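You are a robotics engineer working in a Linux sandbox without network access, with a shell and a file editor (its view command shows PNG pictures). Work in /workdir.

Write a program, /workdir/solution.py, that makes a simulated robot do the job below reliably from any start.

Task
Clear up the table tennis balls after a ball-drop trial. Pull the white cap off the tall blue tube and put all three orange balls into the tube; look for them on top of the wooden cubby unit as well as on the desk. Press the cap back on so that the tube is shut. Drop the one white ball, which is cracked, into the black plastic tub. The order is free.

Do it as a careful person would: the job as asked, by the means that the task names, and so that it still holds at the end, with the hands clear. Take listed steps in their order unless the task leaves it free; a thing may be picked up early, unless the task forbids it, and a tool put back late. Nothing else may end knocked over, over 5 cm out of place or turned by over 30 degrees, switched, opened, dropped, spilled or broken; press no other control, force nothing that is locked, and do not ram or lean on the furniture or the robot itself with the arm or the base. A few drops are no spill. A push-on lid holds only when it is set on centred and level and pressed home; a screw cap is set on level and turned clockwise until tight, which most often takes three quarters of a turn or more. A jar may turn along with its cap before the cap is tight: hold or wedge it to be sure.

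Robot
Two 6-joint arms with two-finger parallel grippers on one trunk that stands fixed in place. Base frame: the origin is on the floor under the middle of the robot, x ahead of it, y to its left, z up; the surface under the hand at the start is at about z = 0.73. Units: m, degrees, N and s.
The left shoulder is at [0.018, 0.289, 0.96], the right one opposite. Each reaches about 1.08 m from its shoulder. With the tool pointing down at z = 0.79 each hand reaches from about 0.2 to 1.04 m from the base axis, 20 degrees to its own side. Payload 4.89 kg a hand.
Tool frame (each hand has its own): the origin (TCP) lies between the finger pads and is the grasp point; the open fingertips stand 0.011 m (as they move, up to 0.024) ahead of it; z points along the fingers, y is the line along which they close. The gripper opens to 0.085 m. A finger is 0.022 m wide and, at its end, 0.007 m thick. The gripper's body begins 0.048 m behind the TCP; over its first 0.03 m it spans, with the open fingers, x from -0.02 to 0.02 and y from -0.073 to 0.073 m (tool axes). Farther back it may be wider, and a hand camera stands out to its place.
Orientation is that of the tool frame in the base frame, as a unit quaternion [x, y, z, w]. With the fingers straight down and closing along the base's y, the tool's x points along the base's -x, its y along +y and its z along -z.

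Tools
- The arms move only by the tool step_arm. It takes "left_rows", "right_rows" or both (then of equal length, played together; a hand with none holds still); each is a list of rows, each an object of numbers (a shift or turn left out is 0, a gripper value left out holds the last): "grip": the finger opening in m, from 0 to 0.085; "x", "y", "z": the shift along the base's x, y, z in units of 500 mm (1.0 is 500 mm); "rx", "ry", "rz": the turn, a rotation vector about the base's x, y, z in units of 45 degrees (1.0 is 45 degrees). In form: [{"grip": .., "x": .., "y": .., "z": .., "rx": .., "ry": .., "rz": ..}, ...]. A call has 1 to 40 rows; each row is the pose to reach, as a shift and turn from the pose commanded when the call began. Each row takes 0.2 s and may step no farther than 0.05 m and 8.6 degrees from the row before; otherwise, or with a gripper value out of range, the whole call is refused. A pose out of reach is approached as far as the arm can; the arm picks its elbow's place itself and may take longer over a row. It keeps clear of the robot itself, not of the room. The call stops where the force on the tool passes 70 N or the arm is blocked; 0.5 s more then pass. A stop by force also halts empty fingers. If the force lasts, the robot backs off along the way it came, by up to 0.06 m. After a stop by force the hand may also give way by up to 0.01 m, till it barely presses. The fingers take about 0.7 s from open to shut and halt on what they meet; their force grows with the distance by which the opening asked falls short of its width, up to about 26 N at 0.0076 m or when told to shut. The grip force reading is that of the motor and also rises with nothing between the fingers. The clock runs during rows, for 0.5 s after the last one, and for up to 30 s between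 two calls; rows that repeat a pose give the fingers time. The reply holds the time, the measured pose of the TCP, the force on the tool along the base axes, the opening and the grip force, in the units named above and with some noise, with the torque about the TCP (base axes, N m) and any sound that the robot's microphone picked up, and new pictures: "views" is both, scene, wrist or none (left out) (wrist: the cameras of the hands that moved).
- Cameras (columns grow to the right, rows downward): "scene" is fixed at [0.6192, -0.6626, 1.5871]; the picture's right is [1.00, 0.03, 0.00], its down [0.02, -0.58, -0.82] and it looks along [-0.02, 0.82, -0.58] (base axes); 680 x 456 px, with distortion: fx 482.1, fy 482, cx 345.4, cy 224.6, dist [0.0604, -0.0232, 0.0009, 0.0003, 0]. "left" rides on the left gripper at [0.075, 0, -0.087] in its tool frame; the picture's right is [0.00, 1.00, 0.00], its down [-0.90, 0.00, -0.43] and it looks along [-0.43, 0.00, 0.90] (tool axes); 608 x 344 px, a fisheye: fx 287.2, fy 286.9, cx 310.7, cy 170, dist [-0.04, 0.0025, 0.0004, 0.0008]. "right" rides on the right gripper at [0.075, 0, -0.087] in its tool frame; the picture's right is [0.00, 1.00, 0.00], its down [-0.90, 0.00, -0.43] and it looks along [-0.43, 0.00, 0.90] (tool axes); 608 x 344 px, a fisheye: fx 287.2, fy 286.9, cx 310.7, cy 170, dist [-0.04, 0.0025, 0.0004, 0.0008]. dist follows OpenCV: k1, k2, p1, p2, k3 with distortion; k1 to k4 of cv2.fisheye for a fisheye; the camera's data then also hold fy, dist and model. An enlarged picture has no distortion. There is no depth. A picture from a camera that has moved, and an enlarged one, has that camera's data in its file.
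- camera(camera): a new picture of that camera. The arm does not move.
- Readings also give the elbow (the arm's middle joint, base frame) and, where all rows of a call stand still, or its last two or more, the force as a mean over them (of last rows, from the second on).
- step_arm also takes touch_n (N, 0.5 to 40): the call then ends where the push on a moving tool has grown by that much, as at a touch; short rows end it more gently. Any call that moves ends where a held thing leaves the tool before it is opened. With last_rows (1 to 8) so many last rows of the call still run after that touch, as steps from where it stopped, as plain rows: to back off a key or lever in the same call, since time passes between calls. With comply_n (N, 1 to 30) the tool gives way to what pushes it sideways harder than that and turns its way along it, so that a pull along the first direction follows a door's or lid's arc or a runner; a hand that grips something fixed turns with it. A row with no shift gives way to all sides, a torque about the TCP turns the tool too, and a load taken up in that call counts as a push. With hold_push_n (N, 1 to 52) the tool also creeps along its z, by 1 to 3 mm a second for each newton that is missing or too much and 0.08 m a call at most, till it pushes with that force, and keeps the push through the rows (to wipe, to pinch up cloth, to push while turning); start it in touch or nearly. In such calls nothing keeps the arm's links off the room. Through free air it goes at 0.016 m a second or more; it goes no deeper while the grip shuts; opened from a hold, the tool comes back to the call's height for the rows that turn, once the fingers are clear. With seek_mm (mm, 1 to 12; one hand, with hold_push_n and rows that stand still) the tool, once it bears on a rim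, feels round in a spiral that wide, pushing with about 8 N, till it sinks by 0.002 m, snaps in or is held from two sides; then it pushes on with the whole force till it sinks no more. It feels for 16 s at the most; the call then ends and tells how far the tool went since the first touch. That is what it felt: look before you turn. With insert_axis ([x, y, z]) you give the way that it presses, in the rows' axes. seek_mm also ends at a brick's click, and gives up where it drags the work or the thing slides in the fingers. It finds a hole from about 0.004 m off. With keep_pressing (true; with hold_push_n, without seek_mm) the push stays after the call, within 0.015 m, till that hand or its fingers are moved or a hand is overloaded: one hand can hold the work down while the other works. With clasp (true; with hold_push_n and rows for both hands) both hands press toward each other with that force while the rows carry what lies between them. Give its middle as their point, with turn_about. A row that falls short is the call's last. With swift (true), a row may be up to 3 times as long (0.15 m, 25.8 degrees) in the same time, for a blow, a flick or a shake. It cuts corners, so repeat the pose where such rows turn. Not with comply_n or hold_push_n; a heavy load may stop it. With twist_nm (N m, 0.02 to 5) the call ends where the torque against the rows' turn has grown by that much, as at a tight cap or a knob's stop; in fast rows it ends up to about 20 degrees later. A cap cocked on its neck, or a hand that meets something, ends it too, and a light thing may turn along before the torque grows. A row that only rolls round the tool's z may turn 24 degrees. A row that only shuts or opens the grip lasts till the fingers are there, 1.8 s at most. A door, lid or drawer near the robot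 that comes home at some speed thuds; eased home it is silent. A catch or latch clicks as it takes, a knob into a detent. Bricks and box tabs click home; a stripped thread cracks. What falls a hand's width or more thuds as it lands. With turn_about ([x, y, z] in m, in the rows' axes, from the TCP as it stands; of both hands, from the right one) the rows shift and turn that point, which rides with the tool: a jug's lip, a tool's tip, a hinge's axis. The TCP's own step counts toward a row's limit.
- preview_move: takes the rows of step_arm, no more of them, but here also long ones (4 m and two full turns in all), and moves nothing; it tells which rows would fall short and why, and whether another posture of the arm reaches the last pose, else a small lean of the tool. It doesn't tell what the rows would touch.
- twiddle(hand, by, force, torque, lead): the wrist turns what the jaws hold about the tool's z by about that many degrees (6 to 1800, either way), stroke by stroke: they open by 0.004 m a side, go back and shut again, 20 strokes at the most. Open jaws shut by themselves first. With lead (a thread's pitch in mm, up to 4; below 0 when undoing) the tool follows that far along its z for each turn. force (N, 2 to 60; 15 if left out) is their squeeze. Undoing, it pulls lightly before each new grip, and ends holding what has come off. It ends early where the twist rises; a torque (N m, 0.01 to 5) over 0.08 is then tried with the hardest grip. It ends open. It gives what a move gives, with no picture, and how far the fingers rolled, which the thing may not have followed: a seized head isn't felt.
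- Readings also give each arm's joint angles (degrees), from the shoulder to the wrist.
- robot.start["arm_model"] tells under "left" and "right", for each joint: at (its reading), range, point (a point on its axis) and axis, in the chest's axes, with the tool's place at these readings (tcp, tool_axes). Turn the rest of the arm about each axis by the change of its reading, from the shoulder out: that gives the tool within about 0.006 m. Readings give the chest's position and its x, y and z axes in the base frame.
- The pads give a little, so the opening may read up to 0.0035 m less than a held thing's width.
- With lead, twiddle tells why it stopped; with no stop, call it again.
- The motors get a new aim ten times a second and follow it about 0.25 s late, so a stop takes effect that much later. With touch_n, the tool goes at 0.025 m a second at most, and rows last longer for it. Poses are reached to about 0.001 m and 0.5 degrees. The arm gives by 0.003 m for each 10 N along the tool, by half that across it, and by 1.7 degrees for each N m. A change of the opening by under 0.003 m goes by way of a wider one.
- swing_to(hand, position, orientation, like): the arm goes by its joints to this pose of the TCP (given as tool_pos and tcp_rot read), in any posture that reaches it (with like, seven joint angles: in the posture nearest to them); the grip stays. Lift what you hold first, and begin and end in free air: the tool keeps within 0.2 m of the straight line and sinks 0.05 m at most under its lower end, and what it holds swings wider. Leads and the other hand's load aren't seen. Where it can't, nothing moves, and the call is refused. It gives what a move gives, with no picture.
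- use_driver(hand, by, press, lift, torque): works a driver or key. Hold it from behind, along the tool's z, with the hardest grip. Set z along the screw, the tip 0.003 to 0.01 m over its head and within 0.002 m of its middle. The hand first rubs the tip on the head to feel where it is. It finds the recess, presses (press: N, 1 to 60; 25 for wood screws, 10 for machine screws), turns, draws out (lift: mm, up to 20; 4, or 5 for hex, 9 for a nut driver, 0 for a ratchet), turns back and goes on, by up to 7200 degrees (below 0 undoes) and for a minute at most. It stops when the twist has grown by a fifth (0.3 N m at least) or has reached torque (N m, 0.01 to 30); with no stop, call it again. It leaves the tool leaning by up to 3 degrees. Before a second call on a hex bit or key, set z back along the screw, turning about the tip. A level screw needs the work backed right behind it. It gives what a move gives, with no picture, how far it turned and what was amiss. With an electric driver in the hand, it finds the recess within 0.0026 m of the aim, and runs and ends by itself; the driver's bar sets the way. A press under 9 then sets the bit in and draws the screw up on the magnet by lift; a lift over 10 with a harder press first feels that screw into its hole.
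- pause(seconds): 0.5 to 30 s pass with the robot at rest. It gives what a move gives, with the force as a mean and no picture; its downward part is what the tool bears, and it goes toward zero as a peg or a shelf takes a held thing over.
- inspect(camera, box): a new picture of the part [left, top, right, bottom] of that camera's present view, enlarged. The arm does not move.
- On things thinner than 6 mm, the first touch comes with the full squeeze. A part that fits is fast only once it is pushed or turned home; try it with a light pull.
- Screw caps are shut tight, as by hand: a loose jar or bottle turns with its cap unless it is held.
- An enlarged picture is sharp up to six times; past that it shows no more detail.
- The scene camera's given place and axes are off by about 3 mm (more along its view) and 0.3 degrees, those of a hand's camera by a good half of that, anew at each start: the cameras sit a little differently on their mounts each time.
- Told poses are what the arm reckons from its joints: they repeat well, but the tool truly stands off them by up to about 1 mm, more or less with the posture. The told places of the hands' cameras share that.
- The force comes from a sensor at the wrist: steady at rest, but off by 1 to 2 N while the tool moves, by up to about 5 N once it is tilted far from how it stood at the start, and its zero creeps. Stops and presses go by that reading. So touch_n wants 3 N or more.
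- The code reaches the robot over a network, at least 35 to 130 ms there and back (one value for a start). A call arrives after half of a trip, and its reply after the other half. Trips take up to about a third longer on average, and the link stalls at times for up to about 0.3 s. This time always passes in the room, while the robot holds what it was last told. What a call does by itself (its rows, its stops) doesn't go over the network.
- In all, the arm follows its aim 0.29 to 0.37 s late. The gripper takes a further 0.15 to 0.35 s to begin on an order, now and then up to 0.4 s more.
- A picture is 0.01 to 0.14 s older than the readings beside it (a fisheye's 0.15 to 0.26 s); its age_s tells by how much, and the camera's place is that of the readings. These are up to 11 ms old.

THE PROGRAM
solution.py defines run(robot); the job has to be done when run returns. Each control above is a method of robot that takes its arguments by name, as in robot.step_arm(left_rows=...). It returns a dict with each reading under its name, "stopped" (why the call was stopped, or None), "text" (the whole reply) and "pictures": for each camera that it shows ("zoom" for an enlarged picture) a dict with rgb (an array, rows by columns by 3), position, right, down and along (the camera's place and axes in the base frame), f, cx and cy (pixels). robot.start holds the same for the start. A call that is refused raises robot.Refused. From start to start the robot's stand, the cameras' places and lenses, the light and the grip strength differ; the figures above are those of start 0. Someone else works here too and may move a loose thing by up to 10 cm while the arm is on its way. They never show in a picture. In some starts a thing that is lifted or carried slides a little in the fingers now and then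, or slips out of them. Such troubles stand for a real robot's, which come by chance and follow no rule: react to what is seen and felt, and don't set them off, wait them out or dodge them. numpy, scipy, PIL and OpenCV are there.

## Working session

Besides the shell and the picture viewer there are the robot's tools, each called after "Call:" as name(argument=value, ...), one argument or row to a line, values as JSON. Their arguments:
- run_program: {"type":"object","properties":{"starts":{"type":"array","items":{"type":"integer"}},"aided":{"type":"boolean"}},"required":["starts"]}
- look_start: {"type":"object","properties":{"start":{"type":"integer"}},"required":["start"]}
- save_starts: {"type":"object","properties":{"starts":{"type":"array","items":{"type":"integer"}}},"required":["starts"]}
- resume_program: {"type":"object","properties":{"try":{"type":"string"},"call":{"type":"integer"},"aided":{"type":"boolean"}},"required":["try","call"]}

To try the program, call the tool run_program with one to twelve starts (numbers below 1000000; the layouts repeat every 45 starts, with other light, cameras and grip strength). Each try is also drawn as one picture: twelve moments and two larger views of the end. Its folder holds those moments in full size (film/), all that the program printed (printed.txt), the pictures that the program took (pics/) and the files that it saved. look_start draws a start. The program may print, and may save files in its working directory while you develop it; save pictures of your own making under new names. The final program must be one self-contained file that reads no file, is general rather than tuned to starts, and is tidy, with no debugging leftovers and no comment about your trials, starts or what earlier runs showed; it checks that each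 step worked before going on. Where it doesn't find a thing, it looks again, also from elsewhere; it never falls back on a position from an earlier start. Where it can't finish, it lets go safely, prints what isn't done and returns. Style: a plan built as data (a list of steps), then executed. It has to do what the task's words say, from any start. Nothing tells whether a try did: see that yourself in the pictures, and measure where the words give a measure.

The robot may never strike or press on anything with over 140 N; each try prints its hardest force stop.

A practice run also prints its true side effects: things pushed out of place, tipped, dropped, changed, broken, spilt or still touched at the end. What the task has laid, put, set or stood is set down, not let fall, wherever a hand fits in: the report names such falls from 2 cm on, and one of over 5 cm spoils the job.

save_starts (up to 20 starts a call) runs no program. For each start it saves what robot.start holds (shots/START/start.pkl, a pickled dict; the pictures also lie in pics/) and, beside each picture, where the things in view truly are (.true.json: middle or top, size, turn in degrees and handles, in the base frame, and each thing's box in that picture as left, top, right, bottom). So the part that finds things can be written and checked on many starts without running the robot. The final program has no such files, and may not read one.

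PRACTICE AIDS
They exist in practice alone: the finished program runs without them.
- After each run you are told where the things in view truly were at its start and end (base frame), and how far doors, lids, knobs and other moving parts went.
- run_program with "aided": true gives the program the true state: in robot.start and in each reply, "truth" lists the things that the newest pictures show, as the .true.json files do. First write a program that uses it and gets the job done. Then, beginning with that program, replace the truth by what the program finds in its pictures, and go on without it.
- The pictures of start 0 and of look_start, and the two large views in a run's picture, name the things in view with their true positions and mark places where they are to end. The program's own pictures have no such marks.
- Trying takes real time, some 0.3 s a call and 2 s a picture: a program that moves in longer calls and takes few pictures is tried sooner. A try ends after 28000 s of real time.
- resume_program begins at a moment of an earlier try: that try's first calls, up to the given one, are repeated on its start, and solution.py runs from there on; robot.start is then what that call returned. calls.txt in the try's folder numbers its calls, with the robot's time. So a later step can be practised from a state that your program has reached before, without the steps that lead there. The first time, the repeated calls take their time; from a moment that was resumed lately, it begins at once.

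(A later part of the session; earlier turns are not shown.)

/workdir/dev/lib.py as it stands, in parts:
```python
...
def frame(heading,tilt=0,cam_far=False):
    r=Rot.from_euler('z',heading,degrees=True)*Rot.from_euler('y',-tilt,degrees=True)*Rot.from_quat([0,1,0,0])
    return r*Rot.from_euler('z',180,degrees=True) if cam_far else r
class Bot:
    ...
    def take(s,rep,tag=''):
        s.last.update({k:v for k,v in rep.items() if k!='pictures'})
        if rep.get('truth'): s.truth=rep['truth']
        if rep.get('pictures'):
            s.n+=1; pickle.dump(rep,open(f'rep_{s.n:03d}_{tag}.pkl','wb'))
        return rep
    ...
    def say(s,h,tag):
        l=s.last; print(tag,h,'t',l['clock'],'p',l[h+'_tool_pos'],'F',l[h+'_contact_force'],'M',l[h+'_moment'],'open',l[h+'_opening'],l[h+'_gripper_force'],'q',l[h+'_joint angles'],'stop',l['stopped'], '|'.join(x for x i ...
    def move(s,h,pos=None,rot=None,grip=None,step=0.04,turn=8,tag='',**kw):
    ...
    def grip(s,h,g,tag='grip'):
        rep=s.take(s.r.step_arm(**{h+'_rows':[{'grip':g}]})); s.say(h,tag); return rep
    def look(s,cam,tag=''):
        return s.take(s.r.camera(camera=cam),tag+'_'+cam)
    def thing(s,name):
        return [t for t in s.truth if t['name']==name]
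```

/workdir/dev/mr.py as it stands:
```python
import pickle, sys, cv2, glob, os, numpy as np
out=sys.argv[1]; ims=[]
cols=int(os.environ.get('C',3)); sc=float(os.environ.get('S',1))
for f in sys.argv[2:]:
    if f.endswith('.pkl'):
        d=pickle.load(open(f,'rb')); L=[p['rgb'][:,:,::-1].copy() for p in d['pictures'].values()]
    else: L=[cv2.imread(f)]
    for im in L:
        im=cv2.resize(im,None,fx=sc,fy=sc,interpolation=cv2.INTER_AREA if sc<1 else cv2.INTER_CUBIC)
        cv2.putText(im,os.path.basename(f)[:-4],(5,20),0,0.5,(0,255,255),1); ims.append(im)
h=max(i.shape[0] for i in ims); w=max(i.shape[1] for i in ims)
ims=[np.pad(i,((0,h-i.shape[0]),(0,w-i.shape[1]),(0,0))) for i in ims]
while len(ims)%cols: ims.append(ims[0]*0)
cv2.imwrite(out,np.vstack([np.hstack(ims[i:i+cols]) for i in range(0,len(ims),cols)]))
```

View /workdir/dev/m1.png

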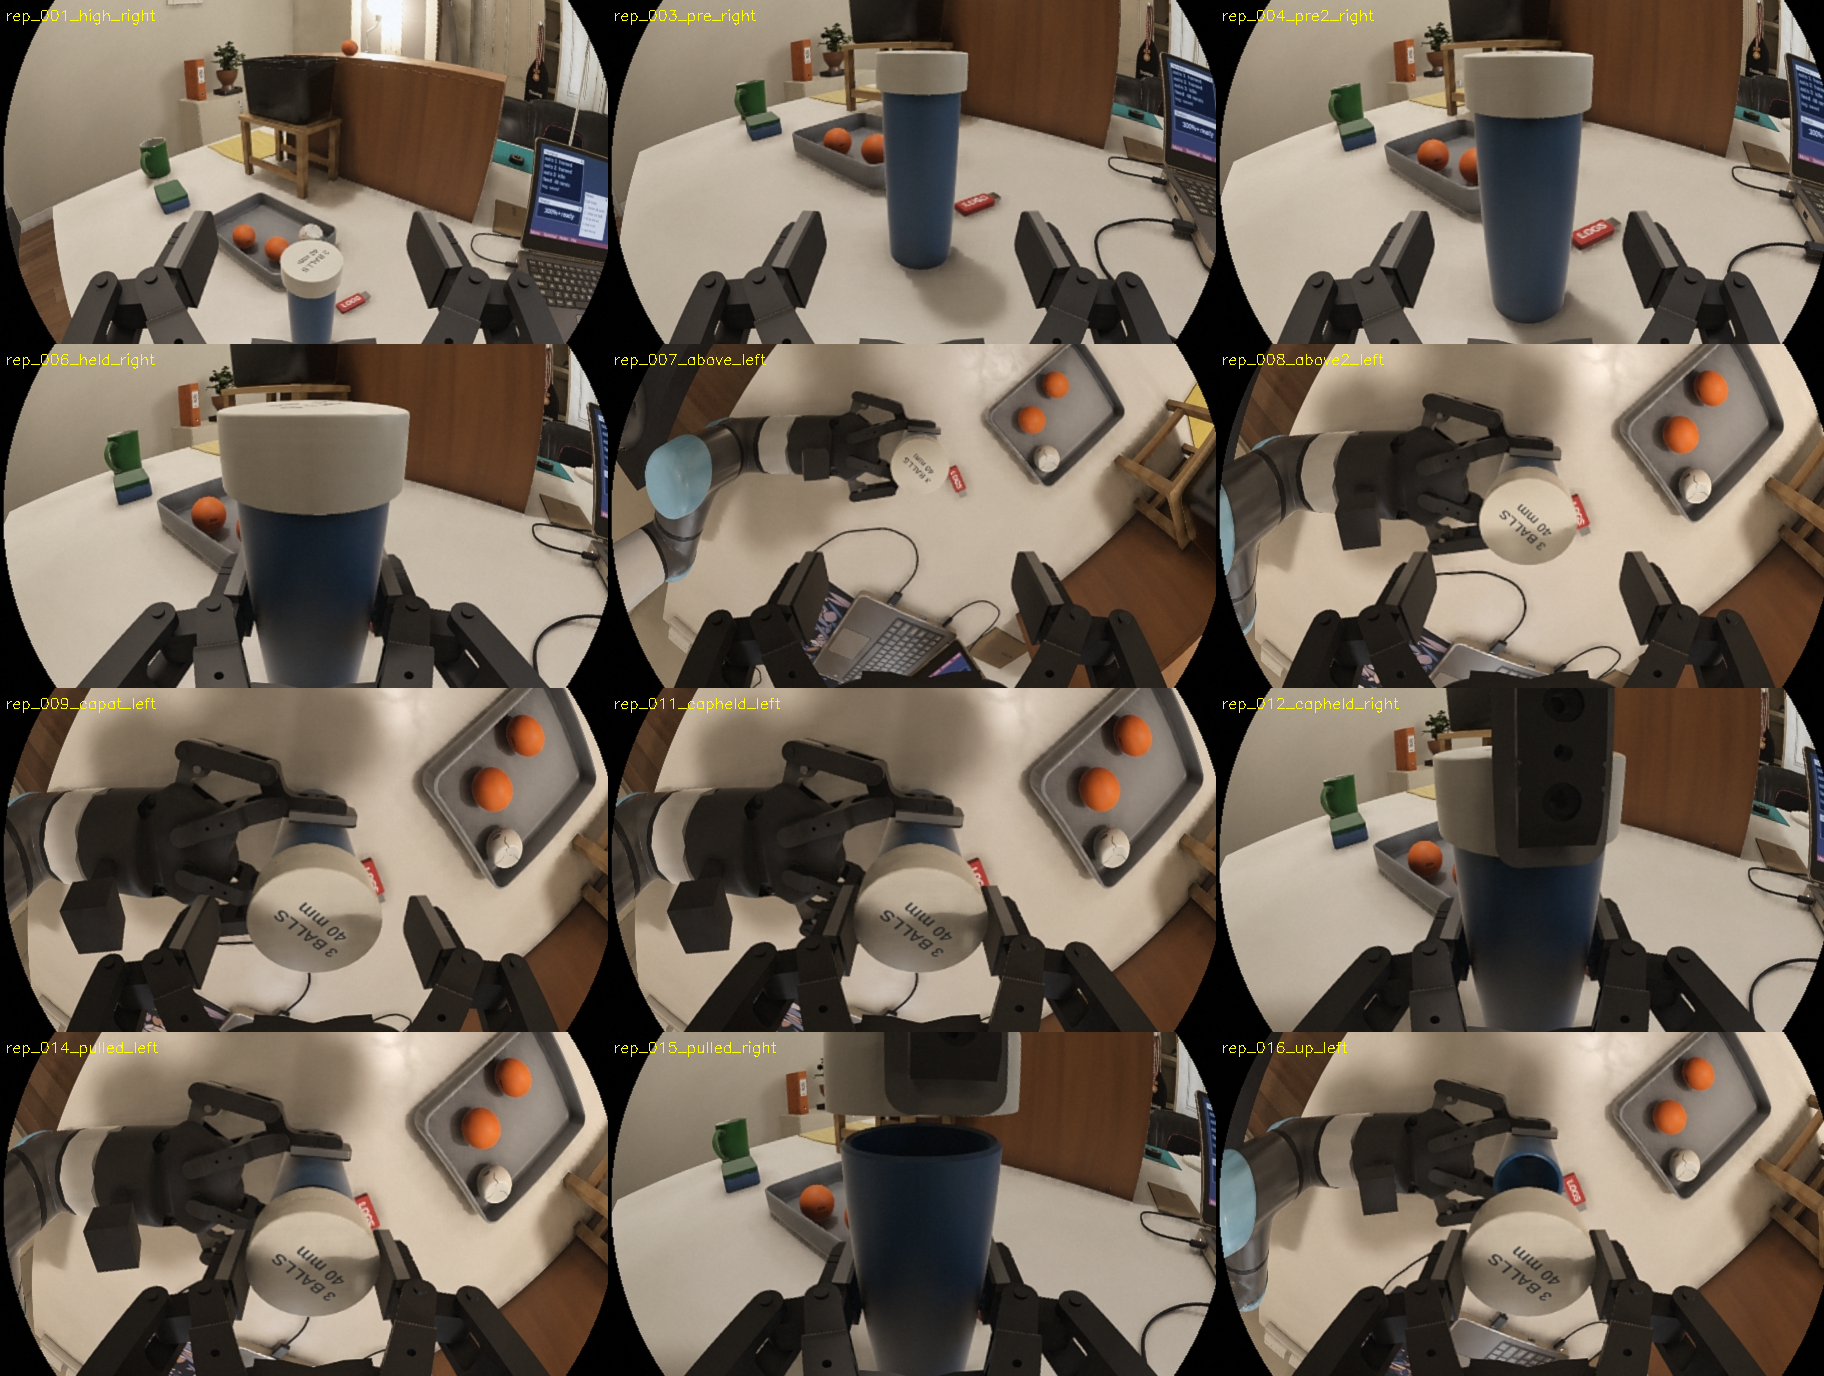

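```bash
cd /workdir; cat > dev/e2.py <<'E'
def short(b):
    print('   TRUTH',[(t['name'],t['centre'],t['tilt']) for t in b.truth if 'ball' in t['name'] or 'tub' in t['name']])
def run(robot):
    b=Bot(robot); short(b)
    A=lambda *a: np.array(a,float)
    def pos(name,near=None):
        c=[np.array(t['centre']) for t in b.thing(name)]
        return c[0] if near is None else min(c,key=lambda p:np.linalg.norm(p-near))
    tube=pos('ball tube'); tub=pos('plastic tub'); white=pos('cracked ball')
    balls=sorted([np.array(t['centre']) for t in b.thing('table tennis ball')],key=lambda p:p[0])
    # survey
    b.move('left',[0.62,0.15,1.25],frame(0,25),tag='survey'); b.look('left','survey')
    # white
    lf=frame(-60)
    b.move('left',white+[0,0,0.2],lf,grip=0.085,tag='w200'); b.look('left','w200'); white=pos('cracked ball'); short(b)
    b.move('left',white+[0,0,0.08],lf,grip=0.052,tag='w80'); b.look('left','w80'); white=pos('cracked ball'); short(b)
    b.move('left',white+[0,0,0.04],lf,tag='w40'); b.look('left','w40')
    b.move('left',white+[0,0,0.013],lf,step=0.005,touch_n=5,tag='wat'); b.look('left','wat')
    b.grip('left',0.033); b.look('left','wheld'); short(b)
    b.move('left',white+[0,0,0.06],lf,step=0.02,tag='wup'); b.look('left','wup'); short(b)
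    b.move('left',[0.68,0.1,1.10],frame(-10,15),tag='wup2'); b.look('left','wup2'); short(b)
    b.move('left',[tub[0]+0.01,tub[1],1.08],frame(0,15),tag='overtub'); b.look('left','overtub'); short(b)
    b.move('left',[tub[0]+0.025,tub[1],0.97],frame(0,0),step=0.01,touch_n=5,tag='intub'); b.look('left','intub'); b.look('scene','intub')
    b.grip('left',0.05); b.look('left','dropped'); short(b)
    b.move('left',[tub[0]+0.01,tub[1],1.10],frame(0,15),step=0.02,tag='outtub'); b.look('left','outtub'); short(b)
    b.move('left',[0.6,0.1,1.12],frame(-20),grip=0.085,tag='back'); b.look('left','back'); tube=pos('ball tube')
    # tube
    hd=np.degrees(np.arctan2(tube[1]+0.42,tube[0]-0.06))+8
    u=np.array([np.cos(np.radians(hd)),np.sin(np.radians(hd)),0])
    g=np.array([tube[0],tube[1],0.815]); fr=frame(hd,90,True)
    b.take(robot.swing_to(hand='right',position=list(map(float,g-0.10*u+[0,0,0.17])),orientation=list(map(float,fr.as_quat())),like=[9,20,0,136,85,-69,0])); b.say('right','swing')
    b.look('right','high'); tube=pos('ball tube'); g[:2]=tube[:2]
    b.move('right',g-0.08*u,fr,tag='pre'); b.look('right','pre'); tube=pos('ball tube'); g[:2]=tube[:2]; short(b)
    b.move('right',g-0.06*u,fr,tag='pre')
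    b.move('right',g,fr,step=0.01,tag='at')
    b.grip('right',0.040); b.look('right','held'); tube=pos('ball tube')
    lf=frame(hd)
    b.move('left',[tube[0],tube[1],0.99],frame(hd-90),tag='above')
    lf=frame(hd-90)
    b.move('left',[tube[0],tube[1],0.879],lf,step=0.015,tag='capat')
    b.grip('left',0.047); b.look('left','capheld')
    b.move('left',[tube[0],tube[1],0.90],lf,step=0.004,tag='pull'); b.look('right','pulled')
    park=A(tube[0]-0.08,tube[1]+0.16,0)
    b.move('left',park+[0,0,0.90],lf,tag='carry'); b.look('left','carry')
    b.move('left',park+[0,0,0.765],lf,tag='lower')
    b.move('left',park+[0,0,0.745],lf,step=0.003,touch_n=4,tag='setdown'); b.look('left','setdown'); short(b)
    b.grip('left',0.085)
    b.move('left',park+[0,0,0.82],lf,tag='off'); b.look('left','parked'); short(b)
    b.move('left',park+[0,0,0.93],lf,tag='off'); b.look('left','parked2'); b.look('scene','parked2')
    for ball in balls:
        if ball[2]<0.9:
            lf=frame(-70); ax=A(0,0,-1)
            b.move('left',ball+[0,0,0.17],lf,grip=0.06,tag='b170'); b.look('left','b170'); ball=pos('table tennis ball',ball); short(b)
        else:
            lf=frame(-35,45,True); ax=lf.apply([0,0,1])
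            b.move('left',[0.62,0.1,1.15],frame(-100),grip=0.06,tag='roll'); 
            b.move('left',[0.72,0.2,1.2],lf,grip=0.06,tag='roll'); b.look('left','c_far')
            b.move('left',ball-0.14*ax,lf,tag='c140'); b.look('left','c140'); ball=pos('table tennis ball',ball); short(b)
        b.move('left',ball-0.07*ax,lf,tag='b70'); b.look('left','b70'); ball=pos('table tennis ball',ball); short(b)
        b.move('left',ball-0.04*ax,lf,tag='b40')
        b.move('left',ball-0.010*ax,lf,step=0.005,touch_n=5,tag='bat')
        b.grip('left',0.035); b.look('left','bheld'); short(b)
        b.move('left',ball+[0,0,0.06],lf,step=0.02,tag='bup'); b.look('left','bup'); short(b)
        if ball[2]>0.9:
            b.move('left',[0.7,0.05,1.1],frame(-120),tag='rollback')
        else: b.move('left',[ball[0],ball[1],0.93],tag='bup2')
        lf=frame(hd-90)
        b.move('left',[tube[0],tube[1],0.93],lf,tag='overtube'); b.look('left','overtube'); 
        b.move('left',[tube[0],tube[1],0.891],lf,step=0.008,tag='attube'); b.look('left','attube'); b.look('right','attube'); short(b)
        b.grip('left',0.05); b.look('left','in'); short(b)
        b.move('left',[tube[0],tube[1],0.95],lf,tag='offtube'); b.look('left','offtube'); short(b)
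        b.move('left',[tube[0]+0.03*np.cos(np.radians(hd-90))+0.02,tube[1]-0.05,0.95],lf,tag='peek'); b.look('left','peek'); short(b)
    b.move('left',park+[0,0,0.93],lf,grip=0.085,tag='tocap'); b.look('left','tocap'); cap=pos('ball tube cap'); short(b)
    b.move('left',cap+[0,0,0.07],lf,tag='tocap2'); b.look('left','tocap2'); cap=pos('ball tube cap'); short(b)
    b.move('left',cap+[0,0,0.04],lf,tag='tocap3')
    b.move('left',cap+[0,0,0.012],lf,step=0.005,touch_n=5,tag='capat')
    b.grip('left',0.047); b.look('left','capheld2'); short(b)
    b.move('left',[cap[0],cap[1],0.90],lf,tag='capup')
    b.move('left',[tube[0],tube[1],0.90],lf,tag='capover'); b.look('left','capover'); b.look('right','capover'); short(b)
    b.move('left',[tube[0],tube[1],0.875],lf,step=0.002,touch_n=5,tag='captouch'); b.look('right','captouch'); short(b)
    b.take(robot.step_arm(left_rows=[{}]*8,hold_push_n=20)); b.say('left','press'); b.look('right','pressed'); short(b)
    b.grip('left',0.085)
    b.move('left',[tube[0],tube[1],0.98],lf,tag='off'); b.look('right','shut'); short(b)
    b.grip('right',0.085)
    b.move('right',g-0.09*u,fr,step=0.02,tag='away'); b.look('right','end'); short(b)
E
cat dev/lib.py dev/e2.py > solution.py
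```

```text
(no output)
```

Call:
run_program(
  starts=[1],
  aided=true,
)

```text
start 1: the program crashed; ended at 100 s after 105 calls; force stops 0; side effects: ball tube is still touched; picture: runs/004_start1/film.png
truly, at the start (base frame, m): ball tube middle [0.5, -0.07, 0.797], turned -180.0 degrees; table tennis ball middle [0.942, 0.18, 1.046], turned 44.0 degrees; table tennis ball middle [0.57, 0.135, 0.754], turned -15.0 degrees; table tennis ball middle [0.585, 0.07, 0.754], turned 179.0 degrees; cracked ball middle [0.646, 0.053, 0.751], turned -83.0 degrees; plastic tub middle [0.817, 0.262, 0.956], turned -180.0 degrees; ball tube cap middle [0.5, -0.07, 0.868], turned -180.0 degrees
truly, at the end (base frame, m): ball tube middle [0.5, -0.07, 0.798], turned -180.0 degrees; table tennis ball middle [0.942, 0.18, 1.046], turned 44.0 degrees; table tennis ball middle [0.602, 0.142, 0.754], turned -50.0 degrees; cracked ball middle [0.839, 0.262, 0.908], turned -33.0 degrees; plastic tub middle [0.817, 0.262, 0.956], turned 180.0 degrees; usb stick middle [0.586, -0.075, 0.734], turned -110.0 degrees; ball tube cap middle [0.42, 0.089, 0.741], turned -180.0 degrees; ball tray middle [0.632, 0.126, 0.746], turned -180.0 degrees; gamepad plug middle [0.673, -0.311, 0.742], turned 13.0 degrees; wooden riser middle [0.817, 0.262, 0.809], turned 180.0 degrees; round laptop jack middle [0.792, -0.286, 0.742], turned 13.0 degrees
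proached as far as the arm can: row 1 (row 1: joint 6 at its end (1 is at the shoulder); short by 0.034 m and 6.0 degrees)|left joints allow a turn about the tool's z of: [0.0, -350.0]
   TRUTH [('ball tube', [0.5, -0.07, 0.798], 0), ('table tennis ball', [0.942, 0.18, 1.046], 0), ('table tennis ball', [0.602, 0.142, 0.754], 72), ('table tennis ball', [0.5, -0.07, 0.754], 27), ('cracked ball', [0.839, 0.262, 0.908], 24), ('plastic tub', [0.817, 0.262, 0.956], 0), ('ball tube cap', [0.42, 0.089, 0.741], 0), ('ball tray', [0.632, 0.126, 0.746], 0)]
b70 left t 99.0 p [0.7024, 0.1733, 1.1858] F [-0.9, 0.2, 1.3] M [-0.02, 0.01, 0.06] open 0.0603 0.0 q [7.0, 7.8, 0.0, 91.1, 135.2, 82.4, -175.3] stop None left hand out of reach, approached as far as the arm can: row 1 (row 1: joint 6 at its end (1 is at the shoulder); short by 0.033 m and 5.0 degrees)|left joints allow a turn about the tool's z of: [0.0, -350.0]
   TRUTH [('ball tube', [0.5, -0.07, 0.798], 0), ('table tennis ball', [0.942, 0.18, 1.046], 0), ('table tennis ball', [0.602, 0.142, 0.754], 72), ('table tennis ball', [0.5, -0.07, 0.754], 27), ('cracked ball', [0.839, 0.262, 0.908], 24), ('plastic tub', [0.817, 0.262, 0.956], 0), ('ball tube cap', [0.42, 0.089, 0.741], 0), ('ball tray', [0.632, 0.126, 0.746], 0)]
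b40 left t 100.0 p [0.7074, 0.1733, 1.1828] F [-1.2, -0.3, 1.2] M [0.04, -0.01, 0.09] open 0.0603 0.1 q [6.9, 8.5, 0.0, 91.1, 136.1, 82.0, -175.2] stop None left hand out of reach, approached as far as the arm can: row 1 (row 1: joint 6 at its end (1 is at the shoulder); short by 0.029 m and 4.0 degrees)|left joints allow a turn about the tool's z of: [0.0, -350.0]
Traceback (most recent call last):
  File "solution.py", line 95, in run
    b.move('left',ball-0.010*ax,lf,step=0.005,touch_n=5,tag='bat')
    ~~~~~~^^^^^^^^^^^^^^^^^^^^^^^^^^^^^^^^^^^^^^^^^^^^^^^^^^^^^^^^
  File "solution.py", line 28, in move
    rep=s.take(s.r.step_arm(**{h+'_rows':rows},**kw),tag); s.say(h,tag); return rep
               ~~~~~~~~~~~~^^^^^^^^^^^^^^^^^^^^^^^^^
Refused: the rows must be a list of 1 to 40 entries
```

```bash
cd /workdir; sed -e 's/left joints allow.*//; s/right joints allow.*//' -e "s/table tennis ball/O/g; s/ball tube cap/cap/; s/('plastic tub[^)]*)//" runs/004_start1/printed.txt | cut -c1-250 | head -100
```

```text
   TRUTH [('ball tube', [0.5, -0.07, 0.797], 0), ('O', [0.942, 0.18, 1.046], 0), ('O', [0.57, 0.135, 0.754], 0), ('O', [0.585, 0.07, 0.754], 0), ('cracked ball', [0.646, 0.053, 0.751], 24), , ('cap', [0.5, -0.07, 0.868], 0)]
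survey left t 1.7 p [0.6198, 0.1497, 1.2503] F [-0.4, -0.6, 0.6] M [0.06, -0.01, 0.04] open 0.0852 0.0 q [16.0, 4.6, 0.0, 78.8, 107.4, 96.8, 14.5] stop None 
w200 left t 4.3 p [0.6456, 0.0534, 0.9504] F [-0.7, 0.1, 0.2] M [-0.03, -0.11, 0.04] open 0.0852 0.0 q [20.9, 29.8, 0.0, 80.6, 110.1, 90.0, -39.1] stop None 
   TRUTH [('ball tube', [0.5, -0.07, 0.797], 0), ('O', [0.942, 0.18, 1.046], 0), ('O', [0.57, 0.135, 0.754], 0), ('O', [0.585, 0.07, 0.754], 0), ('cracked ball', [0.646, 0.053, 0.751], 24), , ('cap', [0.5, -0.07, 0.868], 0), ('ball tray', [0.61, 0.12
w80 left t 5.8 p [0.6462, 0.053, 0.8308] F [-0.3, -0.3, 0.5] M [0.04, -0.03, 0.01] open 0.0525 0.2 q [20.8, 37.2, 0.0, 87.9, 125.3, 89.7, -39.1] stop None 
   TRUTH [('ball tube', [0.5, -0.07, 0.797], 0), ('O', [0.942, 0.18, 1.046], 0), ('O', [0.57, 0.135, 0.754], 0), ('O', [0.585, 0.07, 0.754], 0), ('cracked ball', [0.646, 0.053, 0.751], 24), , ('ball tray', [0.61, 0.12, 0.746], 0), ('cap', [0.5, -0.07
w40 left t 6.8 p [0.6463, 0.0526, 0.7918] F [-0.8, 0.1, 0.4] M [-0.01, -0.12, 0.01] open 0.0525 0.1 q [20.9, 40.6, 0.0, 88.8, 129.2, 90.0, -39.0] stop None 
wat left t 8.8 p [0.6461, 0.0529, 0.7635] F [0.0, 0.3, 0.1] M [-0.06, 0.0, 0.0] open 0.0525 0.0 q [20.9, 43.0, 0.0, 89.5, 132.4, 90.0, -39.0] stop None 
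grip left t 10.2 p [0.6461, 0.0529, 0.7637] F [-0.1, 0.0, -0.3] M [-0.03, -0.02, 0.01] open 0.0393 17.3 q [20.9, 43.0, 0.0, 89.5, 132.4, 90.0, -39.5] stop None 
   TRUTH [('ball tube', [0.5, -0.07, 0.797], 0), ('O', [0.942, 0.18, 1.046], 0), ('O', [0.57, 0.135, 0.754], 2), ('O', [0.585, 0.07, 0.754], 3), ('cracked ball', [0.646, 0.052, 0.751], 19), , ('ball tray', [0.611, 0.12, 0.746], 0), ('cap', [0.5, -0.0
wup left t 11.6 p [0.6457, 0.0536, 0.8113] F [-0.2, -0.2, -0.2] M [0.02, -0.06, -0.03] open 0.0393 17.7 q [20.9, 38.8, 0.0, 88.6, 127.4, 90.0, -38.9] stop None 
   TRUTH [('ball tube', [0.5, -0.07, 0.797], 0), ('O', [0.942, 0.18, 1.046], 0), ('O', [0.57, 0.135, 0.754], 2), ('O', [0.585, 0.07, 0.754], 3), ('cracked ball', [0.645, 0.053, 0.798], 19), , ('ball tray', [0.611, 0.12, 0.746], 0), ('cap', [0.5, -0.0
wup2 left t 14.0 p [0.6803, 0.0997, 1.0993] F [-0.1, 0.0, 0.0] M [-0.02, -0.03, -0.01] open 0.0393 17.5 q [16.9, 19.2, 0.0, 78.8, 113.0, 92.0, 6.7] stop None 
   TRUTH [('ball tube', [0.5, -0.07, 0.797], 0), ('O', [0.942, 0.18, 1.046], 0), ('O', [0.57, 0.135, 0.754], 2), ('O', [0.585, 0.07, 0.754], 3), ('cracked ball', [0.683, 0.099, 1.087], 5), , ('cap', [0.5, -0.07, 0.868], 0), ('ball tray', [0.611, 0.12
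overtub left t 16.0 p [0.8269, 0.2622, 1.0805] F [-0.4, -0.9, 0.0] M [0.12, -0.08, 0.05] open 0.0393 18.0 q [2.0, 31.5, 0.0, 63.5, 110.0, 90.6, 1.7] stop None 
   TRUTH [('ball tube', [0.5, -0.07, 0.797], 0), ('O', [0.942, 0.18, 1.046], 0), ('O', [0.57, 0.135, 0.754], 2), ('O', [0.585, 0.07, 0.754], 3), ('cracked ball', [0.831, 0.262, 1.068], 5), , ('ball tray', [0.611, 0.12, 0.746], 0), ('cap', [0.5, -0.07
intub left t 21.3 p [0.8421, 0.2618, 0.9698] F [0.0, 0.0, -0.2] M [0.0, 0.0, 0.02] open 0.0393 17.1 q [1.7, 44.5, 0.0, 53.0, 97.5, 89.7, 1.6] stop None 
grip left t 22.8 p [0.8422, 0.2618, 0.9698] F [0.1, 0.0, -0.6] M [0.0, 0.01, 0.01] open 0.0495 0.1 q [1.7, 44.5, 0.0, 53.1, 97.6, 89.7, 1.6] stop None 
   TRUTH [('ball tube', [0.5, -0.07, 0.797], 0), ('O', [0.942, 0.18, 1.046], 0), ('O', [0.57, 0.135, 0.754], 2), ('O', [0.585, 0.07, 0.754], 3), ('cracked ball', [0.839, 0.262, 0.908], 24), , ('ball tray', [0.611, 0.12, 0.746], 0), ('cap', [0.5, -0.0
outtub left t 25.0 p [0.8271, 0.2622, 1.0995] F [-0.4, 0.1, 0.1] M [-0.03, -0.05, -0.01] open 0.0495 0.1 q [2.0, 31.3, 0.0, 61.0, 107.5, 90.8, 2.0] stop None 
   TRUTH [('ball tube', [0.5, -0.07, 0.797], 0), ('O', [0.942, 0.18, 1.046], 0), ('O', [0.57, 0.135, 0.754], 2), ('O', [0.585, 0.07, 0.754], 3), ('cracked ball', [0.839, 0.262, 0.908], 24), , ('ball tray', [0.611, 0.12, 0.746], 0), ('cap', [0.5, -0.0
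back left t 27.2 p [0.5992, 0.0998, 1.1208] F [-0.1, -0.1, 0.1] M [-0.01, 0.01, 0.0] open 0.0852 0.1 q [18.5, 16.6, 0.0, 74.1, 90.5, 90.2, -1.5] stop None 
swing right t 30.7 p [0.4313, -0.1427, 0.9854] F [0.7, -0.1, 0.1] M [-0.03, -0.03, 0.09] open 0.0852 0.0 q [-9.4, -10.2, 0.0, 148.5, 48.2, -34.2, -0.2] stop None 
pre right t 32.5 p [0.4448, -0.1279, 0.8144] F [0.3, -0.4, -0.5] M [0.02, -0.11, 0.08] open 0.0852 0.0 q [-4.7, 35.9, 0.0, 150.2, 96.1, -38.8, -0.1] stop None 
   TRUTH [('ball tube', [0.5, -0.07, 0.797], 0), ('O', [0.942, 0.18, 1.046], 0), ('O', [0.57, 0.135, 0.754], 2), ('O', [0.585, 0.07, 0.754], 3), ('cracked ball', [0.839, 0.262, 0.908], 24), , ('cap', [0.5, -0.07, 0.868], 0), ('ball tray', [0.611, 0.1
pre right t 33.5 p [0.4586, -0.1132, 0.8153] F [0.5, -0.3, -0.5] M [0.02, -0.1, 0.08] open 0.0852 0.2 q [-0.8, 35.2, 0.0, 146.9, 92.1, -42.7, -0.1] stop None 
at right t 35.5 p [0.4999, -0.0701, 0.8149] F [0.6, -0.1, -0.3] M [-0.02, -0.09, 0.08] open 0.0852 0.1 q [8.1, 35.8, 0.0, 137.3, 83.1, -51.5, -0.1] stop None 
grip right t 37.2 p [0.5002, -0.07, 0.815] F [0.6, -0.5, -0.7] M [0.02, -0.13, 0.14] open 0.048 29.3 q [8.1, 35.9, 0.0, 137.3, 83.2, -51.5, 0.3] stop None 
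above left t 39.2 p [0.4995, -0.0705, 0.9891] F [-0.4, -0.6, 0.6] M [0.08, -0.03, 0.02] open 0.0852 0.0 q [36.3, 23.7, 0.0, 83.8, 107.4, 89.8, -7.3] stop None 
capat left t 41.7 p [0.4999, -0.0694, 0.8798] F [0.0, -0.1, -0.1] M [0.03, 0.01, 0.03] open 0.0852 0.1 q [36.4, 29.8, 0.0, 92.1, 122.0, 90.2, -7.2] stop None 
grip left t 43.8 p [0.5, -0.0693, 0.8801] F [0.1, 0.2, 0.0] M [0.02, -0.02, 0.02] open 0.0564 29.4 q [36.4, 29.8, 0.0, 92.1, 122.0, 90.3, -7.2] stop None 
pull left t 45.7 p [0.5004, -0.0702, 0.8997] F [-0.1, -0.1, -0.6] M [0.01, 0.0, -0.01] open 0.0564 29.1 q [36.2, 28.6, 0.0, 90.7, 119.1, 89.8, -6.8] stop None 
carry left t 47.5 p [0.4199, 0.0902, 0.9001] F [0.4, -0.4, 0.0] M [0.06, 0.04, 0.01] open 0.0564 29.8 q [26.5, 7.9, 0.0, 119.6, 127.4, 89.8, -17.1] stop None 
lower left t 49.1 p [0.4194, 0.0898, 0.765] F [-0.5, -0.2, 0.2] M [0.02, -0.07, 0.01] open 0.0564 29.4 q [26.8, 24.3, 0.0, 126.1, 150.6, 90.3, -16.8] stop None 
setdown left t 51.0 p [0.4206, 0.0897, 0.7531] F [-0.6, 0.2, 0.5] M [-0.06, -0.1, 0.01] open 0.0564 29.3 q [26.7, 26.1, 0.0, 126.1, 152.4, 90.3, -16.9] stop stopped in row 7 (left hand): the force on the tool changed by as much as was asked; the comm
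   TRUTH [('ball tube', [0.5, -0.07, 0.798], 0), ('O', [0.942, 0.18, 1.046], 0), ('O', [0.57, 0.135, 0.754], 2), ('O', [0.585, 0.07, 0.754], 3), ('cracked ball', [0.839, 0.262, 0.908], 24), , ('cap', [0.42, 0.089, 0.741], 0), ('ball tray', [0.611, 0.
grip left t 52.7 p [0.4206, 0.0898, 0.7531] F [-0.4, 0.0, 0.3] M [0.01, -0.04, 0.01] open 0.0852 0.0 q [26.5, 26.1, 0.0, 126.0, 152.0, 89.8, -17.1] stop None 
off left t 53.8 p [0.4199, 0.0905, 0.8198] F [-0.2, 0.0, 0.1] M [0.01, -0.03, -0.01] open 0.0852 0.1 q [26.7, 16.8, 0.0, 124.3, 141.4, 90.3, -16.9] stop None 
   TRUTH [('ball tube', [0.5, -0.07, 0.798], 0), ('O', [0.942, 0.18, 1.046], 0), ('O', [0.57, 0.135, 0.754], 2), ('O', [0.585, 0.07, 0.754], 3), ('cracked ball', [0.839, 0.262, 0.908], 24), , ('cap', [0.42, 0.089, 0.741], 0), ('ball tray', [0.611, 0.
off left t 55.2 p [0.419, 0.0896, 0.9301] F [-0.2, -0.1, -0.6] M [0.02, -0.04, -0.01] open 0.0852 0.1 q [26.7, 5.3, 0.0, 117.2, 122.4, 90.1, -16.9] stop None 
b170 left t 56.9 p [0.5709, 0.1351, 0.9241] F [-0.5, -0.2, 0.3] M [0.05, -0.1, -0.01] open 0.06 0.0 q [15.9, 18.1, 0.0, 102.2, 120.0, 90.0, -53.9] stop None 
   TRUTH [('ball tube', [0.5, -0.07, 0.798], 0), ('O', [0.942, 0.18, 1.046], 0), ('O', [0.57, 0.135, 0.754], 2), ('O', [0.585, 0.07, 0.754], 3), ('cracked ball', [0.839, 0.262, 0.908], 24), , ('ball tray', [0.611, 0.12, 0.746], 0), ('cap', [0.42, 0.0
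b70 left t 58.3 p [0.5699, 0.1351, 0.8238] F [0.2, 0.7, 0.1] M [-0.12, 0.01, 0.03] open 0.06 0.0 q [15.8, 26.3, 0.0, 108.4, 135.0, 89.7, -54.4] stop None 
   TRUTH [('ball tube', [0.5, -0.07, 0.798], 0), ('O', [0.942, 0.18, 1.046], 0), ('O', [0.57, 0.135, 0.754], 2), ('O', [0.585, 0.07, 0.754], 3), ('cracked ball', [0.839, 0.262, 0.908], 24), , ('ball tray', [0.611, 0.12, 0.746], 0), ('cap', [0.42, 0.0
b40 left t 59.3 p [0.57, 0.1352, 0.7937] F [-0.4, 0.2, 0.7] M [-0.04, -0.06, 0.0] open 0.06 0.1 q [16.0, 29.5, 0.0, 109.0, 138.4, 90.1, -53.7] stop None 
bat left t 60.9 p [0.5702, 0.1352, 0.781] F [0.1, -0.5, 1.0] M [0.01, 0.0, 0.01] open 0.0603 0.1 q [15.9, 30.9, 0.0, 109.3, 140.0, 90.0, -54.3] stop stopped in row 5 (left hand): the force on the tool changed by as much as was asked; the commanded po
grip left t 62.4 p [0.5701, 0.1346, 0.7847] F [-1.6, -0.8, 8.7] M [-0.06, 0.19, 0.01] open 0.0363 3.9 q [15.9, 30.6, 0.0, 109.0, 139.2, 89.8, -54.4] stop None 
   TRUTH [('ball tube', [0.5, -0.07, 0.798], 0), ('O', [0.942, 0.18, 1.046], 0), ('O', [0.57, 0.133, 0.755], 11), ('O', [0.591, 0.072, 0.754], 19), ('cracked ball', [0.839, 0.262, 0.908], 24), , ('ball tray', [0.622, 0.123, 0.746], 0), ('cap', [0.42,
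bup left t 63.6 p [0.5694, 0.1355, 0.8096] F [0.2, -0.2, -0.1] M [0.03, 0.03, -0.02] open 0.0351 0.0 q [15.9, 27.6, 0.0, 109.1, 137.2, 90.0, -53.8] stop None 
   TRUTH [('ball tube', [0.5, -0.07, 0.798], 0), ('O', [0.942, 0.18, 1.046], 0), ('O', [0.57, 0.133, 0.754], 9), ('O', [0.591, 0.072, 0.754], 19), ('cracked ball', [0.839, 0.262, 0.908], 24), , ('ball tray', [0.622, 0.123, 0.746], 0), ('cap', [0.42, 
bup2 left t 65.2 p [0.57, 0.1353, 0.9308] F [0.2, -0.2, -0.1] M [0.03, 0.03, -0.01] open 0.0351 0.1 q [15.9, 17.2, 0.0, 102.5, 120.2, 90.0, -53.8] stop None 
overtube left t 67.2 p [0.4999, -0.0709, 0.9298] F [-0.1, 0.1, 0.1] M [-0.02, -0.01, 0.01] open 0.0351 0.0 q [36.5, 26.8, 0.0, 88.5, 115.2, 90.4, -7.4] stop None 
attube left t 69.0 p [0.5005, -0.0696, 0.8907] F [-0.9, 0.3, 0.4] M [-0.02, -0.13, 0.02] open 0.0351 0.1 q [36.2, 29.2, 0.0, 91.1, 120.1, 89.8, -7.3] stop None 
   TRUTH [('ball tube', [0.5, -0.07, 0.798], 0), ('O', [0.942, 0.18, 1.046], 0), ('O', [0.57, 0.133, 0.754], 9), ('O', [0.591, 0.072, 0.754], 19), ('cracked ball', [0.839, 0.262, 0.908], 24), , ('cap', [0.42, 0.089, 0.741], 0), ('ball tray', [0.622, 
grip left t 70.5 p [0.5004, -0.0698, 0.8908] F [-0.2, 0.4, 0.1] M [-0.03, -0.03, 0.02] open 0.0501 0.0 q [36.2, 29.2, 0.0, 91.1, 120.1, 89.8, -6.8] stop None 
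   TRUTH [('ball tube', [0.5, -0.07, 0.798], 0), ('O', [0.942, 0.18, 1.046], 0), ('O', [0.57, 0.133, 0.754], 9), ('O', [0.591, 0.072, 0.754], 19), ('cracked ball', [0.839, 0.262, 0.908], 24), , ('cap', [0.42, 0.089, 0.741], 0), ('ball tray', [0.622, 
offtube left t 71.7 p [0.5001, -0.0698, 0.95] F [0.1, -0.2, -0.4] M [0.05, 0.01, 0.0] open 0.0504 0.1 q [36.2, 25.5, 0.0, 87.2, 112.8, 89.8, -7.8] stop None 
   TRUTH [('ball tube', [0.5, -0.07, 0.798], 0), ('O', [0.942, 0.18, 1.046], 0), ('O', [0.57, 0.133, 0.754], 9), ('O', [0.591, 0.072, 0.754], 19), ('cracked ball', [0.839, 0.262, 0.908], 24), , ('cap', [0.42, 0.089, 0.741], 0), ('ball tray', [0.622, 
peek left t 72.9 p [0.5417, -0.1198, 0.9503] F [-0.2, 0.1, 0.0] M [-0.05, -0.02, 0.0] open 0.0504 0.0 q [37.7, 34.0, 0.0, 73.8, 107.9, 90.3, -5.5] stop None 
   TRUTH [('ball tube', [0.5, -0.07, 0.798], 0), ('O', [0.942, 0.18, 1.046], 0), ('O', [0.57, 0.133, 0.754], 9), ('O', [0.591, 0.072, 0.754], 19), ('cracked ball', [0.839, 0.262, 0.908], 24), , ('cap', [0.42, 0.089, 0.741], 0), ('ball tray', [0.622, 
b170 left t 74.8 p [0.5854, 0.0704, 0.9245] F [0.3, -0.7, 0.0] M [0.1, 0.04, 0.01] open 0.0603 0.1 q [21.2, 23.5, 0.0, 94.4, 117.9, 89.7, -48.9] stop None 
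   TRUTH [('ball tube', [0.5, -0.07, 0.798], 0), ('O', [0.942, 0.18, 1.046], 0), ('O', [0.57, 0.133, 0.754], 9), ('O', [0.591, 0.072, 0.754], 19), ('cracked ball', [0.839, 0.262, 0.908], 24), , ('cap', [0.42, 0.089, 0.741], 0), ('ball tray', [0.622, 
b70 left t 76.3 p [0.5907, 0.0715, 0.8237] F [-0.2, -0.4, 0.4] M [0.05, -0.04, 0.02] open 0.06 0.0 q [21.2, 31.8, 0.0, 98.9, 130.6, 90.2, -48.4] stop None 
   TRUTH [('ball tube', [0.5, -0.07, 0.798], 0), ('O', [0.942, 0.18, 1.046], 0), ('O', [0.57, 0.133, 0.754], 9), ('O', [0.591, 0.072, 0.754], 19), ('cracked ball', [0.839, 0.262, 0.908], 24), , ('ball tray', [0.622, 0.123, 0.746], 0), ('cap', [0.42, 
b40 left t 77.3 p [0.5911, 0.072, 0.7937] F [-0.2, 0.3, 0.1] M [-0.04, -0.04, 0.02] open 0.06 0.0 q [21.1, 34.5, 0.0, 99.9, 134.4, 90.0, -49.1] stop None 
bat left t 79.1 p [0.5913, 0.0723, 0.7751] F [0.0, -0.7, 1.7] M [0.06, 0.01, 0.05] open 0.0603 0.4 q [21.0, 36.3, 0.0, 100.3, 136.6, 89.8, -49.2] stop stopped in row 6 (left hand): the force on the tool changed by as much as was asked; the commanded 
grip left t 81.0 p [0.5911, 0.0715, 0.7786] F [-1.1, 1.4, 9.3] M [-0.1, 0.4, 0.0] open 0.0393 11.4 q [21.0, 36.1, 0.0, 100.0, 135.8, 89.8, -49.1] stop None 
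   TRUTH [('ball tube', [0.5, -0.07, 0.798], 0), ('O', [0.942, 0.18, 1.046], 0), ('O', [0.602, 0.142, 0.754], 72), ('O', [0.591, 0.071, 0.754], 27), ('cracked ball', [0.839, 0.262, 0.908], 24), , ('ball tray', [0.632, 0.126, 0.746], 0), ('cap', [0.42
bup left t 82.3 p [0.5907, 0.0723, 0.8102] F [-0.1, 0.2, -0.6] M [-0.04, -0.01, 0.0] open 0.0393 10.9 q [21.2, 32.9, 0.0, 99.6, 132.8, 90.3, -48.9] stop None 
   TRUTH [('ball tube', [0.5, -0.07, 0.798], 0), ('O', [0.942, 0.18, 1.046], 0), ('O', [0.602, 0.142, 0.754], 72), ('O', [0.591, 0.072, 0.785], 27), ('cracked ball', [0.839, 0.262, 0.908], 24), , ('ball tray', [0.632, 0.126, 0.746], 0), ('cap', [0.42
bup2 left t 83.7 p [0.5903, 0.0724, 0.9299] F [0.2, -0.5, -0.5] M [0.05, 0.03, -0.03] open 0.0393 9.8 q [21.2, 23.6, 0.0, 93.4, 117.1, 90.3, -48.9] stop None 
overtube left t 85.4 p [0.5002, -0.0708, 0.93] F [0.0, 0.2, 0.1] M [-0.05, 0.04, 0.0] open 0.0393 10.9 q [36.5, 26.7, 0.0, 88.6, 115.4, 90.2, -7.0] stop None 
attube left t 87.2 p [0.5001, -0.0694, 0.8915] F [0.3, 0.3, 0.6] M [-0.04, 0.04, 0.03] open 0.0393 10.9 q [36.1, 28.9, 0.0, 91.6, 120.8, 89.6, -7.4] stop None 
   TRUTH [('ball tube', [0.5, -0.07, 0.798], 0), ('O', [0.942, 0.18, 1.046], 0), ('O', [0.602, 0.142, 0.754], 72), ('O', [0.5, -0.07, 0.867], 27), ('cracked ball', [0.839, 0.262, 0.908], 24), , ('cap', [0.42, 0.089, 0.741], 0), ('ball tray', [0.632, 
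grip left t 88.7 p [0.5001, -0.0695, 0.8916] F [0.0, 0.4, 0.4] M [-0.05, 0.01, 0.01] open 0.0504 0.1 q [36.1, 28.9, 0.0, 91.6, 120.8, 89.6, -7.4] stop None 
   TRUTH [('ball tube', [0.5, -0.07, 0.798], 0), ('O', [0.942, 0.18, 1.046], 0), ('O', [0.602, 0.142, 0.754], 72), ('O', [0.5, -0.07, 0.754], 27), ('cracked ball', [0.839, 0.262, 0.908], 24), , ('cap', [0.42, 0.089, 0.741], 0), ('ball tray', [0.632, 
offtube left t 89.9 p [0.5, -0.07, 0.9499] F [0.1, -0.1, -0.7] M [0.01, 0.0, -0.01] open 0.0504 0.1 q [36.4, 25.5, 0.0, 87.3, 112.9, 90.2, -7.1] stop None 
   TRUTH [('ball tube', [0.5, -0.07, 0.798], 0), ('O', [0.942, 0.18, 1.046], 0), ('O', [0.602, 0.142, 0.754], 72), ('O', [0.5, -0.07, 0.754], 27), ('cracked ball', [0.839, 0.262, 0.908], 24), , ('cap', [0.42, 0.089, 0.741], 0), ('ball tray', [0.632, 
peek left t 91.2 p [0.542, -0.1201, 0.9493] F [0.0, 0.6, -0.4] M [-0.1, 0.0, 0.01] open 0.0504 0.1 q [37.7, 34.2, 0.0, 73.6, 107.7, 90.3, -5.8] stop None 
   TRUTH [('ball tube', [0.5, -0.07, 0.798], 0), ('O', [0.942, 0.18, 1.046], 0), ('O', [0.602, 0.142, 0.754], 72), ('O', [0.5, -0.07, 0.754], 27), ('cracked ball', [0.839, 0.262, 0.908], 24), , ('cap', [0.42, 0.089, 0.741], 0), ('ball tray', [0.632, 
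roll left t 93.6 p [0.6198, 0.1008, 1.1505] F [0.0, -0.2, -0.2] M [0.03, -0.02, 0.01] open 0.0603 0.1 q [17.6, 19.3, 0.0, 66.0, 85.1, 89.9, -82.4] stop None 
roll left t 96.9 p [0.6962, 0.1749, 1.1879] F [-0.6, -0.4, 0.8] M [0.04, 0.02, 0.09] open 0.0603 0.0 q [6.9, 7.0, 0.0, 91.6, 134.5, 82.1, -175.3] stop None left hand out of reach, approached as far as the arm can: row 13 (row 13: joint 6 at its end (
c140 left t 97.9 p [0.6984, 0.1745, 1.1867] F [-0.5, 0.2, 1.0] M [-0.04, 0.04, 0.05] open 0.0603 0.0 q [7.0, 7.2, 0.0, 91.6, 135.1, 82.4, -175.4] stop None left hand out of reach, approached as far as the arm can: row 1 (row 1: joint 6 at its end (1 
   TRUTH [('ball tube', [0.5, -0.07, 0.798], 0), ('O', [0.942, 0.18, 1.046], 0), ('O', [0.602, 0.142, 0.754], 72), ('O', [0.5, -0.07, 0.754], 27), ('cracked ball', [0.839, 0.262, 0.908], 24), , ('cap', [0.42, 0.089, 0.741], 0), ('ball tray', [0.632, 
b70 left t 99.0 p [0.7024, 0.1733, 1.1858] F [-0.9, 0.2, 1.3] M [-0.02, 0.01, 0.06] open 0.0603 0.0 q [7.0, 7.8, 0.0, 91.1, 135.2, 82.4, -175.3] stop None left hand out of reach, approached as far as the arm can: row 1 (row 1: joint 6 at its end (1 i
   TRUTH [('ball tube', [0.5, -0.07, 0.798], 0), ('O', [0.942, 0.18, 1.046], 0), ('O', [0.602, 0.142, 0.754], 72), ('O', [0.5, -0.07, 0.754], 27), ('cracked ball', [0.839, 0.262, 0.908], 24), , ('cap', [0.42, 0.089, 0.741], 0), ('ball tray', [0.632, 
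b40 left t 100.0 p [0.7074, 0.1733, 1.1828] F [-1.2, -0.3, 1.2] M [0.04, -0.01, 0.09] open 0.0603 0.1 q [6.9, 8.5, 0.0, 91.1, 136.1, 82.0, -175.2] stop None left hand out of reach, approached as far as the arm can: row 1 (row 1: joint 6 at its end (1
Traceback (most recent call last):
  File "solution.py", line 95, in run
    b.move('left',ball-0.010*ax,lf,step=0.005,touch_n=5,tag='bat')
    ~~~~~~^^^^^^^^^^^^^^^^^^^^^^^^^^^^^^^^^^^^^^^^^^^^^^^^^^^^^^^^
  File "solution.py", line 28, in move
    rep=s.take(s.r.step_arm(**{h+'_rows':rows},**kw),tag); s.say(h,tag); return rep
               ~~~~~~~~~~~~^^^^^^^^^^^^^^^^^^^^^^^^^
```

```bash
cd /workdir; ls runs/004_start1/*.pkl | xargs -n1 basename | tr '\n' ' '; python3 dev/mr.py dev/m1.png $(ls runs/004_start1/rep_0{01,02,03,04,05,06,07,08,09,10,12,13}*.pkl)
```

```text
rep_001_survey_left.pkl rep_002_w200_left.pkl rep_003_w80_left.pkl rep_004_w40_left.pkl rep_005_wat_left.pkl rep_006_wheld_left.pkl rep_007_wup_left.pkl rep_008_wup2_left.pkl rep_009_overtub_left.pkl rep_010_intub_left.pkl rep_011_intub_scene.pkl rep_012_dropped_left.pkl rep_013_outtub_left.pkl rep_014_back_left.pkl rep_015_high_right.pkl rep_016_pre_right.pkl rep_017_held_right.pkl rep_018_capheld_left.pkl rep_019_pulled_right.pkl rep_020_carry_left.pkl rep_021_setdown_left.pkl rep_022_parked_left.pkl rep_023_parked2_left.pkl rep_024_parked2_scene.pkl rep_025_b170_left.pkl rep_026_b70_left.pkl rep_027_bheld_left.pkl rep_028_bup_left.pkl rep_029_overtube_left.pkl rep_030_attube_left.pkl rep_031_attube_right.pkl rep_032_in_left.pkl rep_033_offtube_left.pkl rep_034_peek_left.pkl rep_035_b170_left.pkl rep_036_b70_left.pkl rep_037_bheld_left.pkl rep_038_bup_left.pkl rep_039_overtube_left.pkl rep_040_attube_left.pkl rep_041_attube_right.pkl rep_042_in_left.pkl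 rep_043_offtube_left.pkl rep_044_peek_left.pkl rep_045_c_far_left.pkl rep_046_c140_left.pkl rep_047_b70_left.pkl 
```

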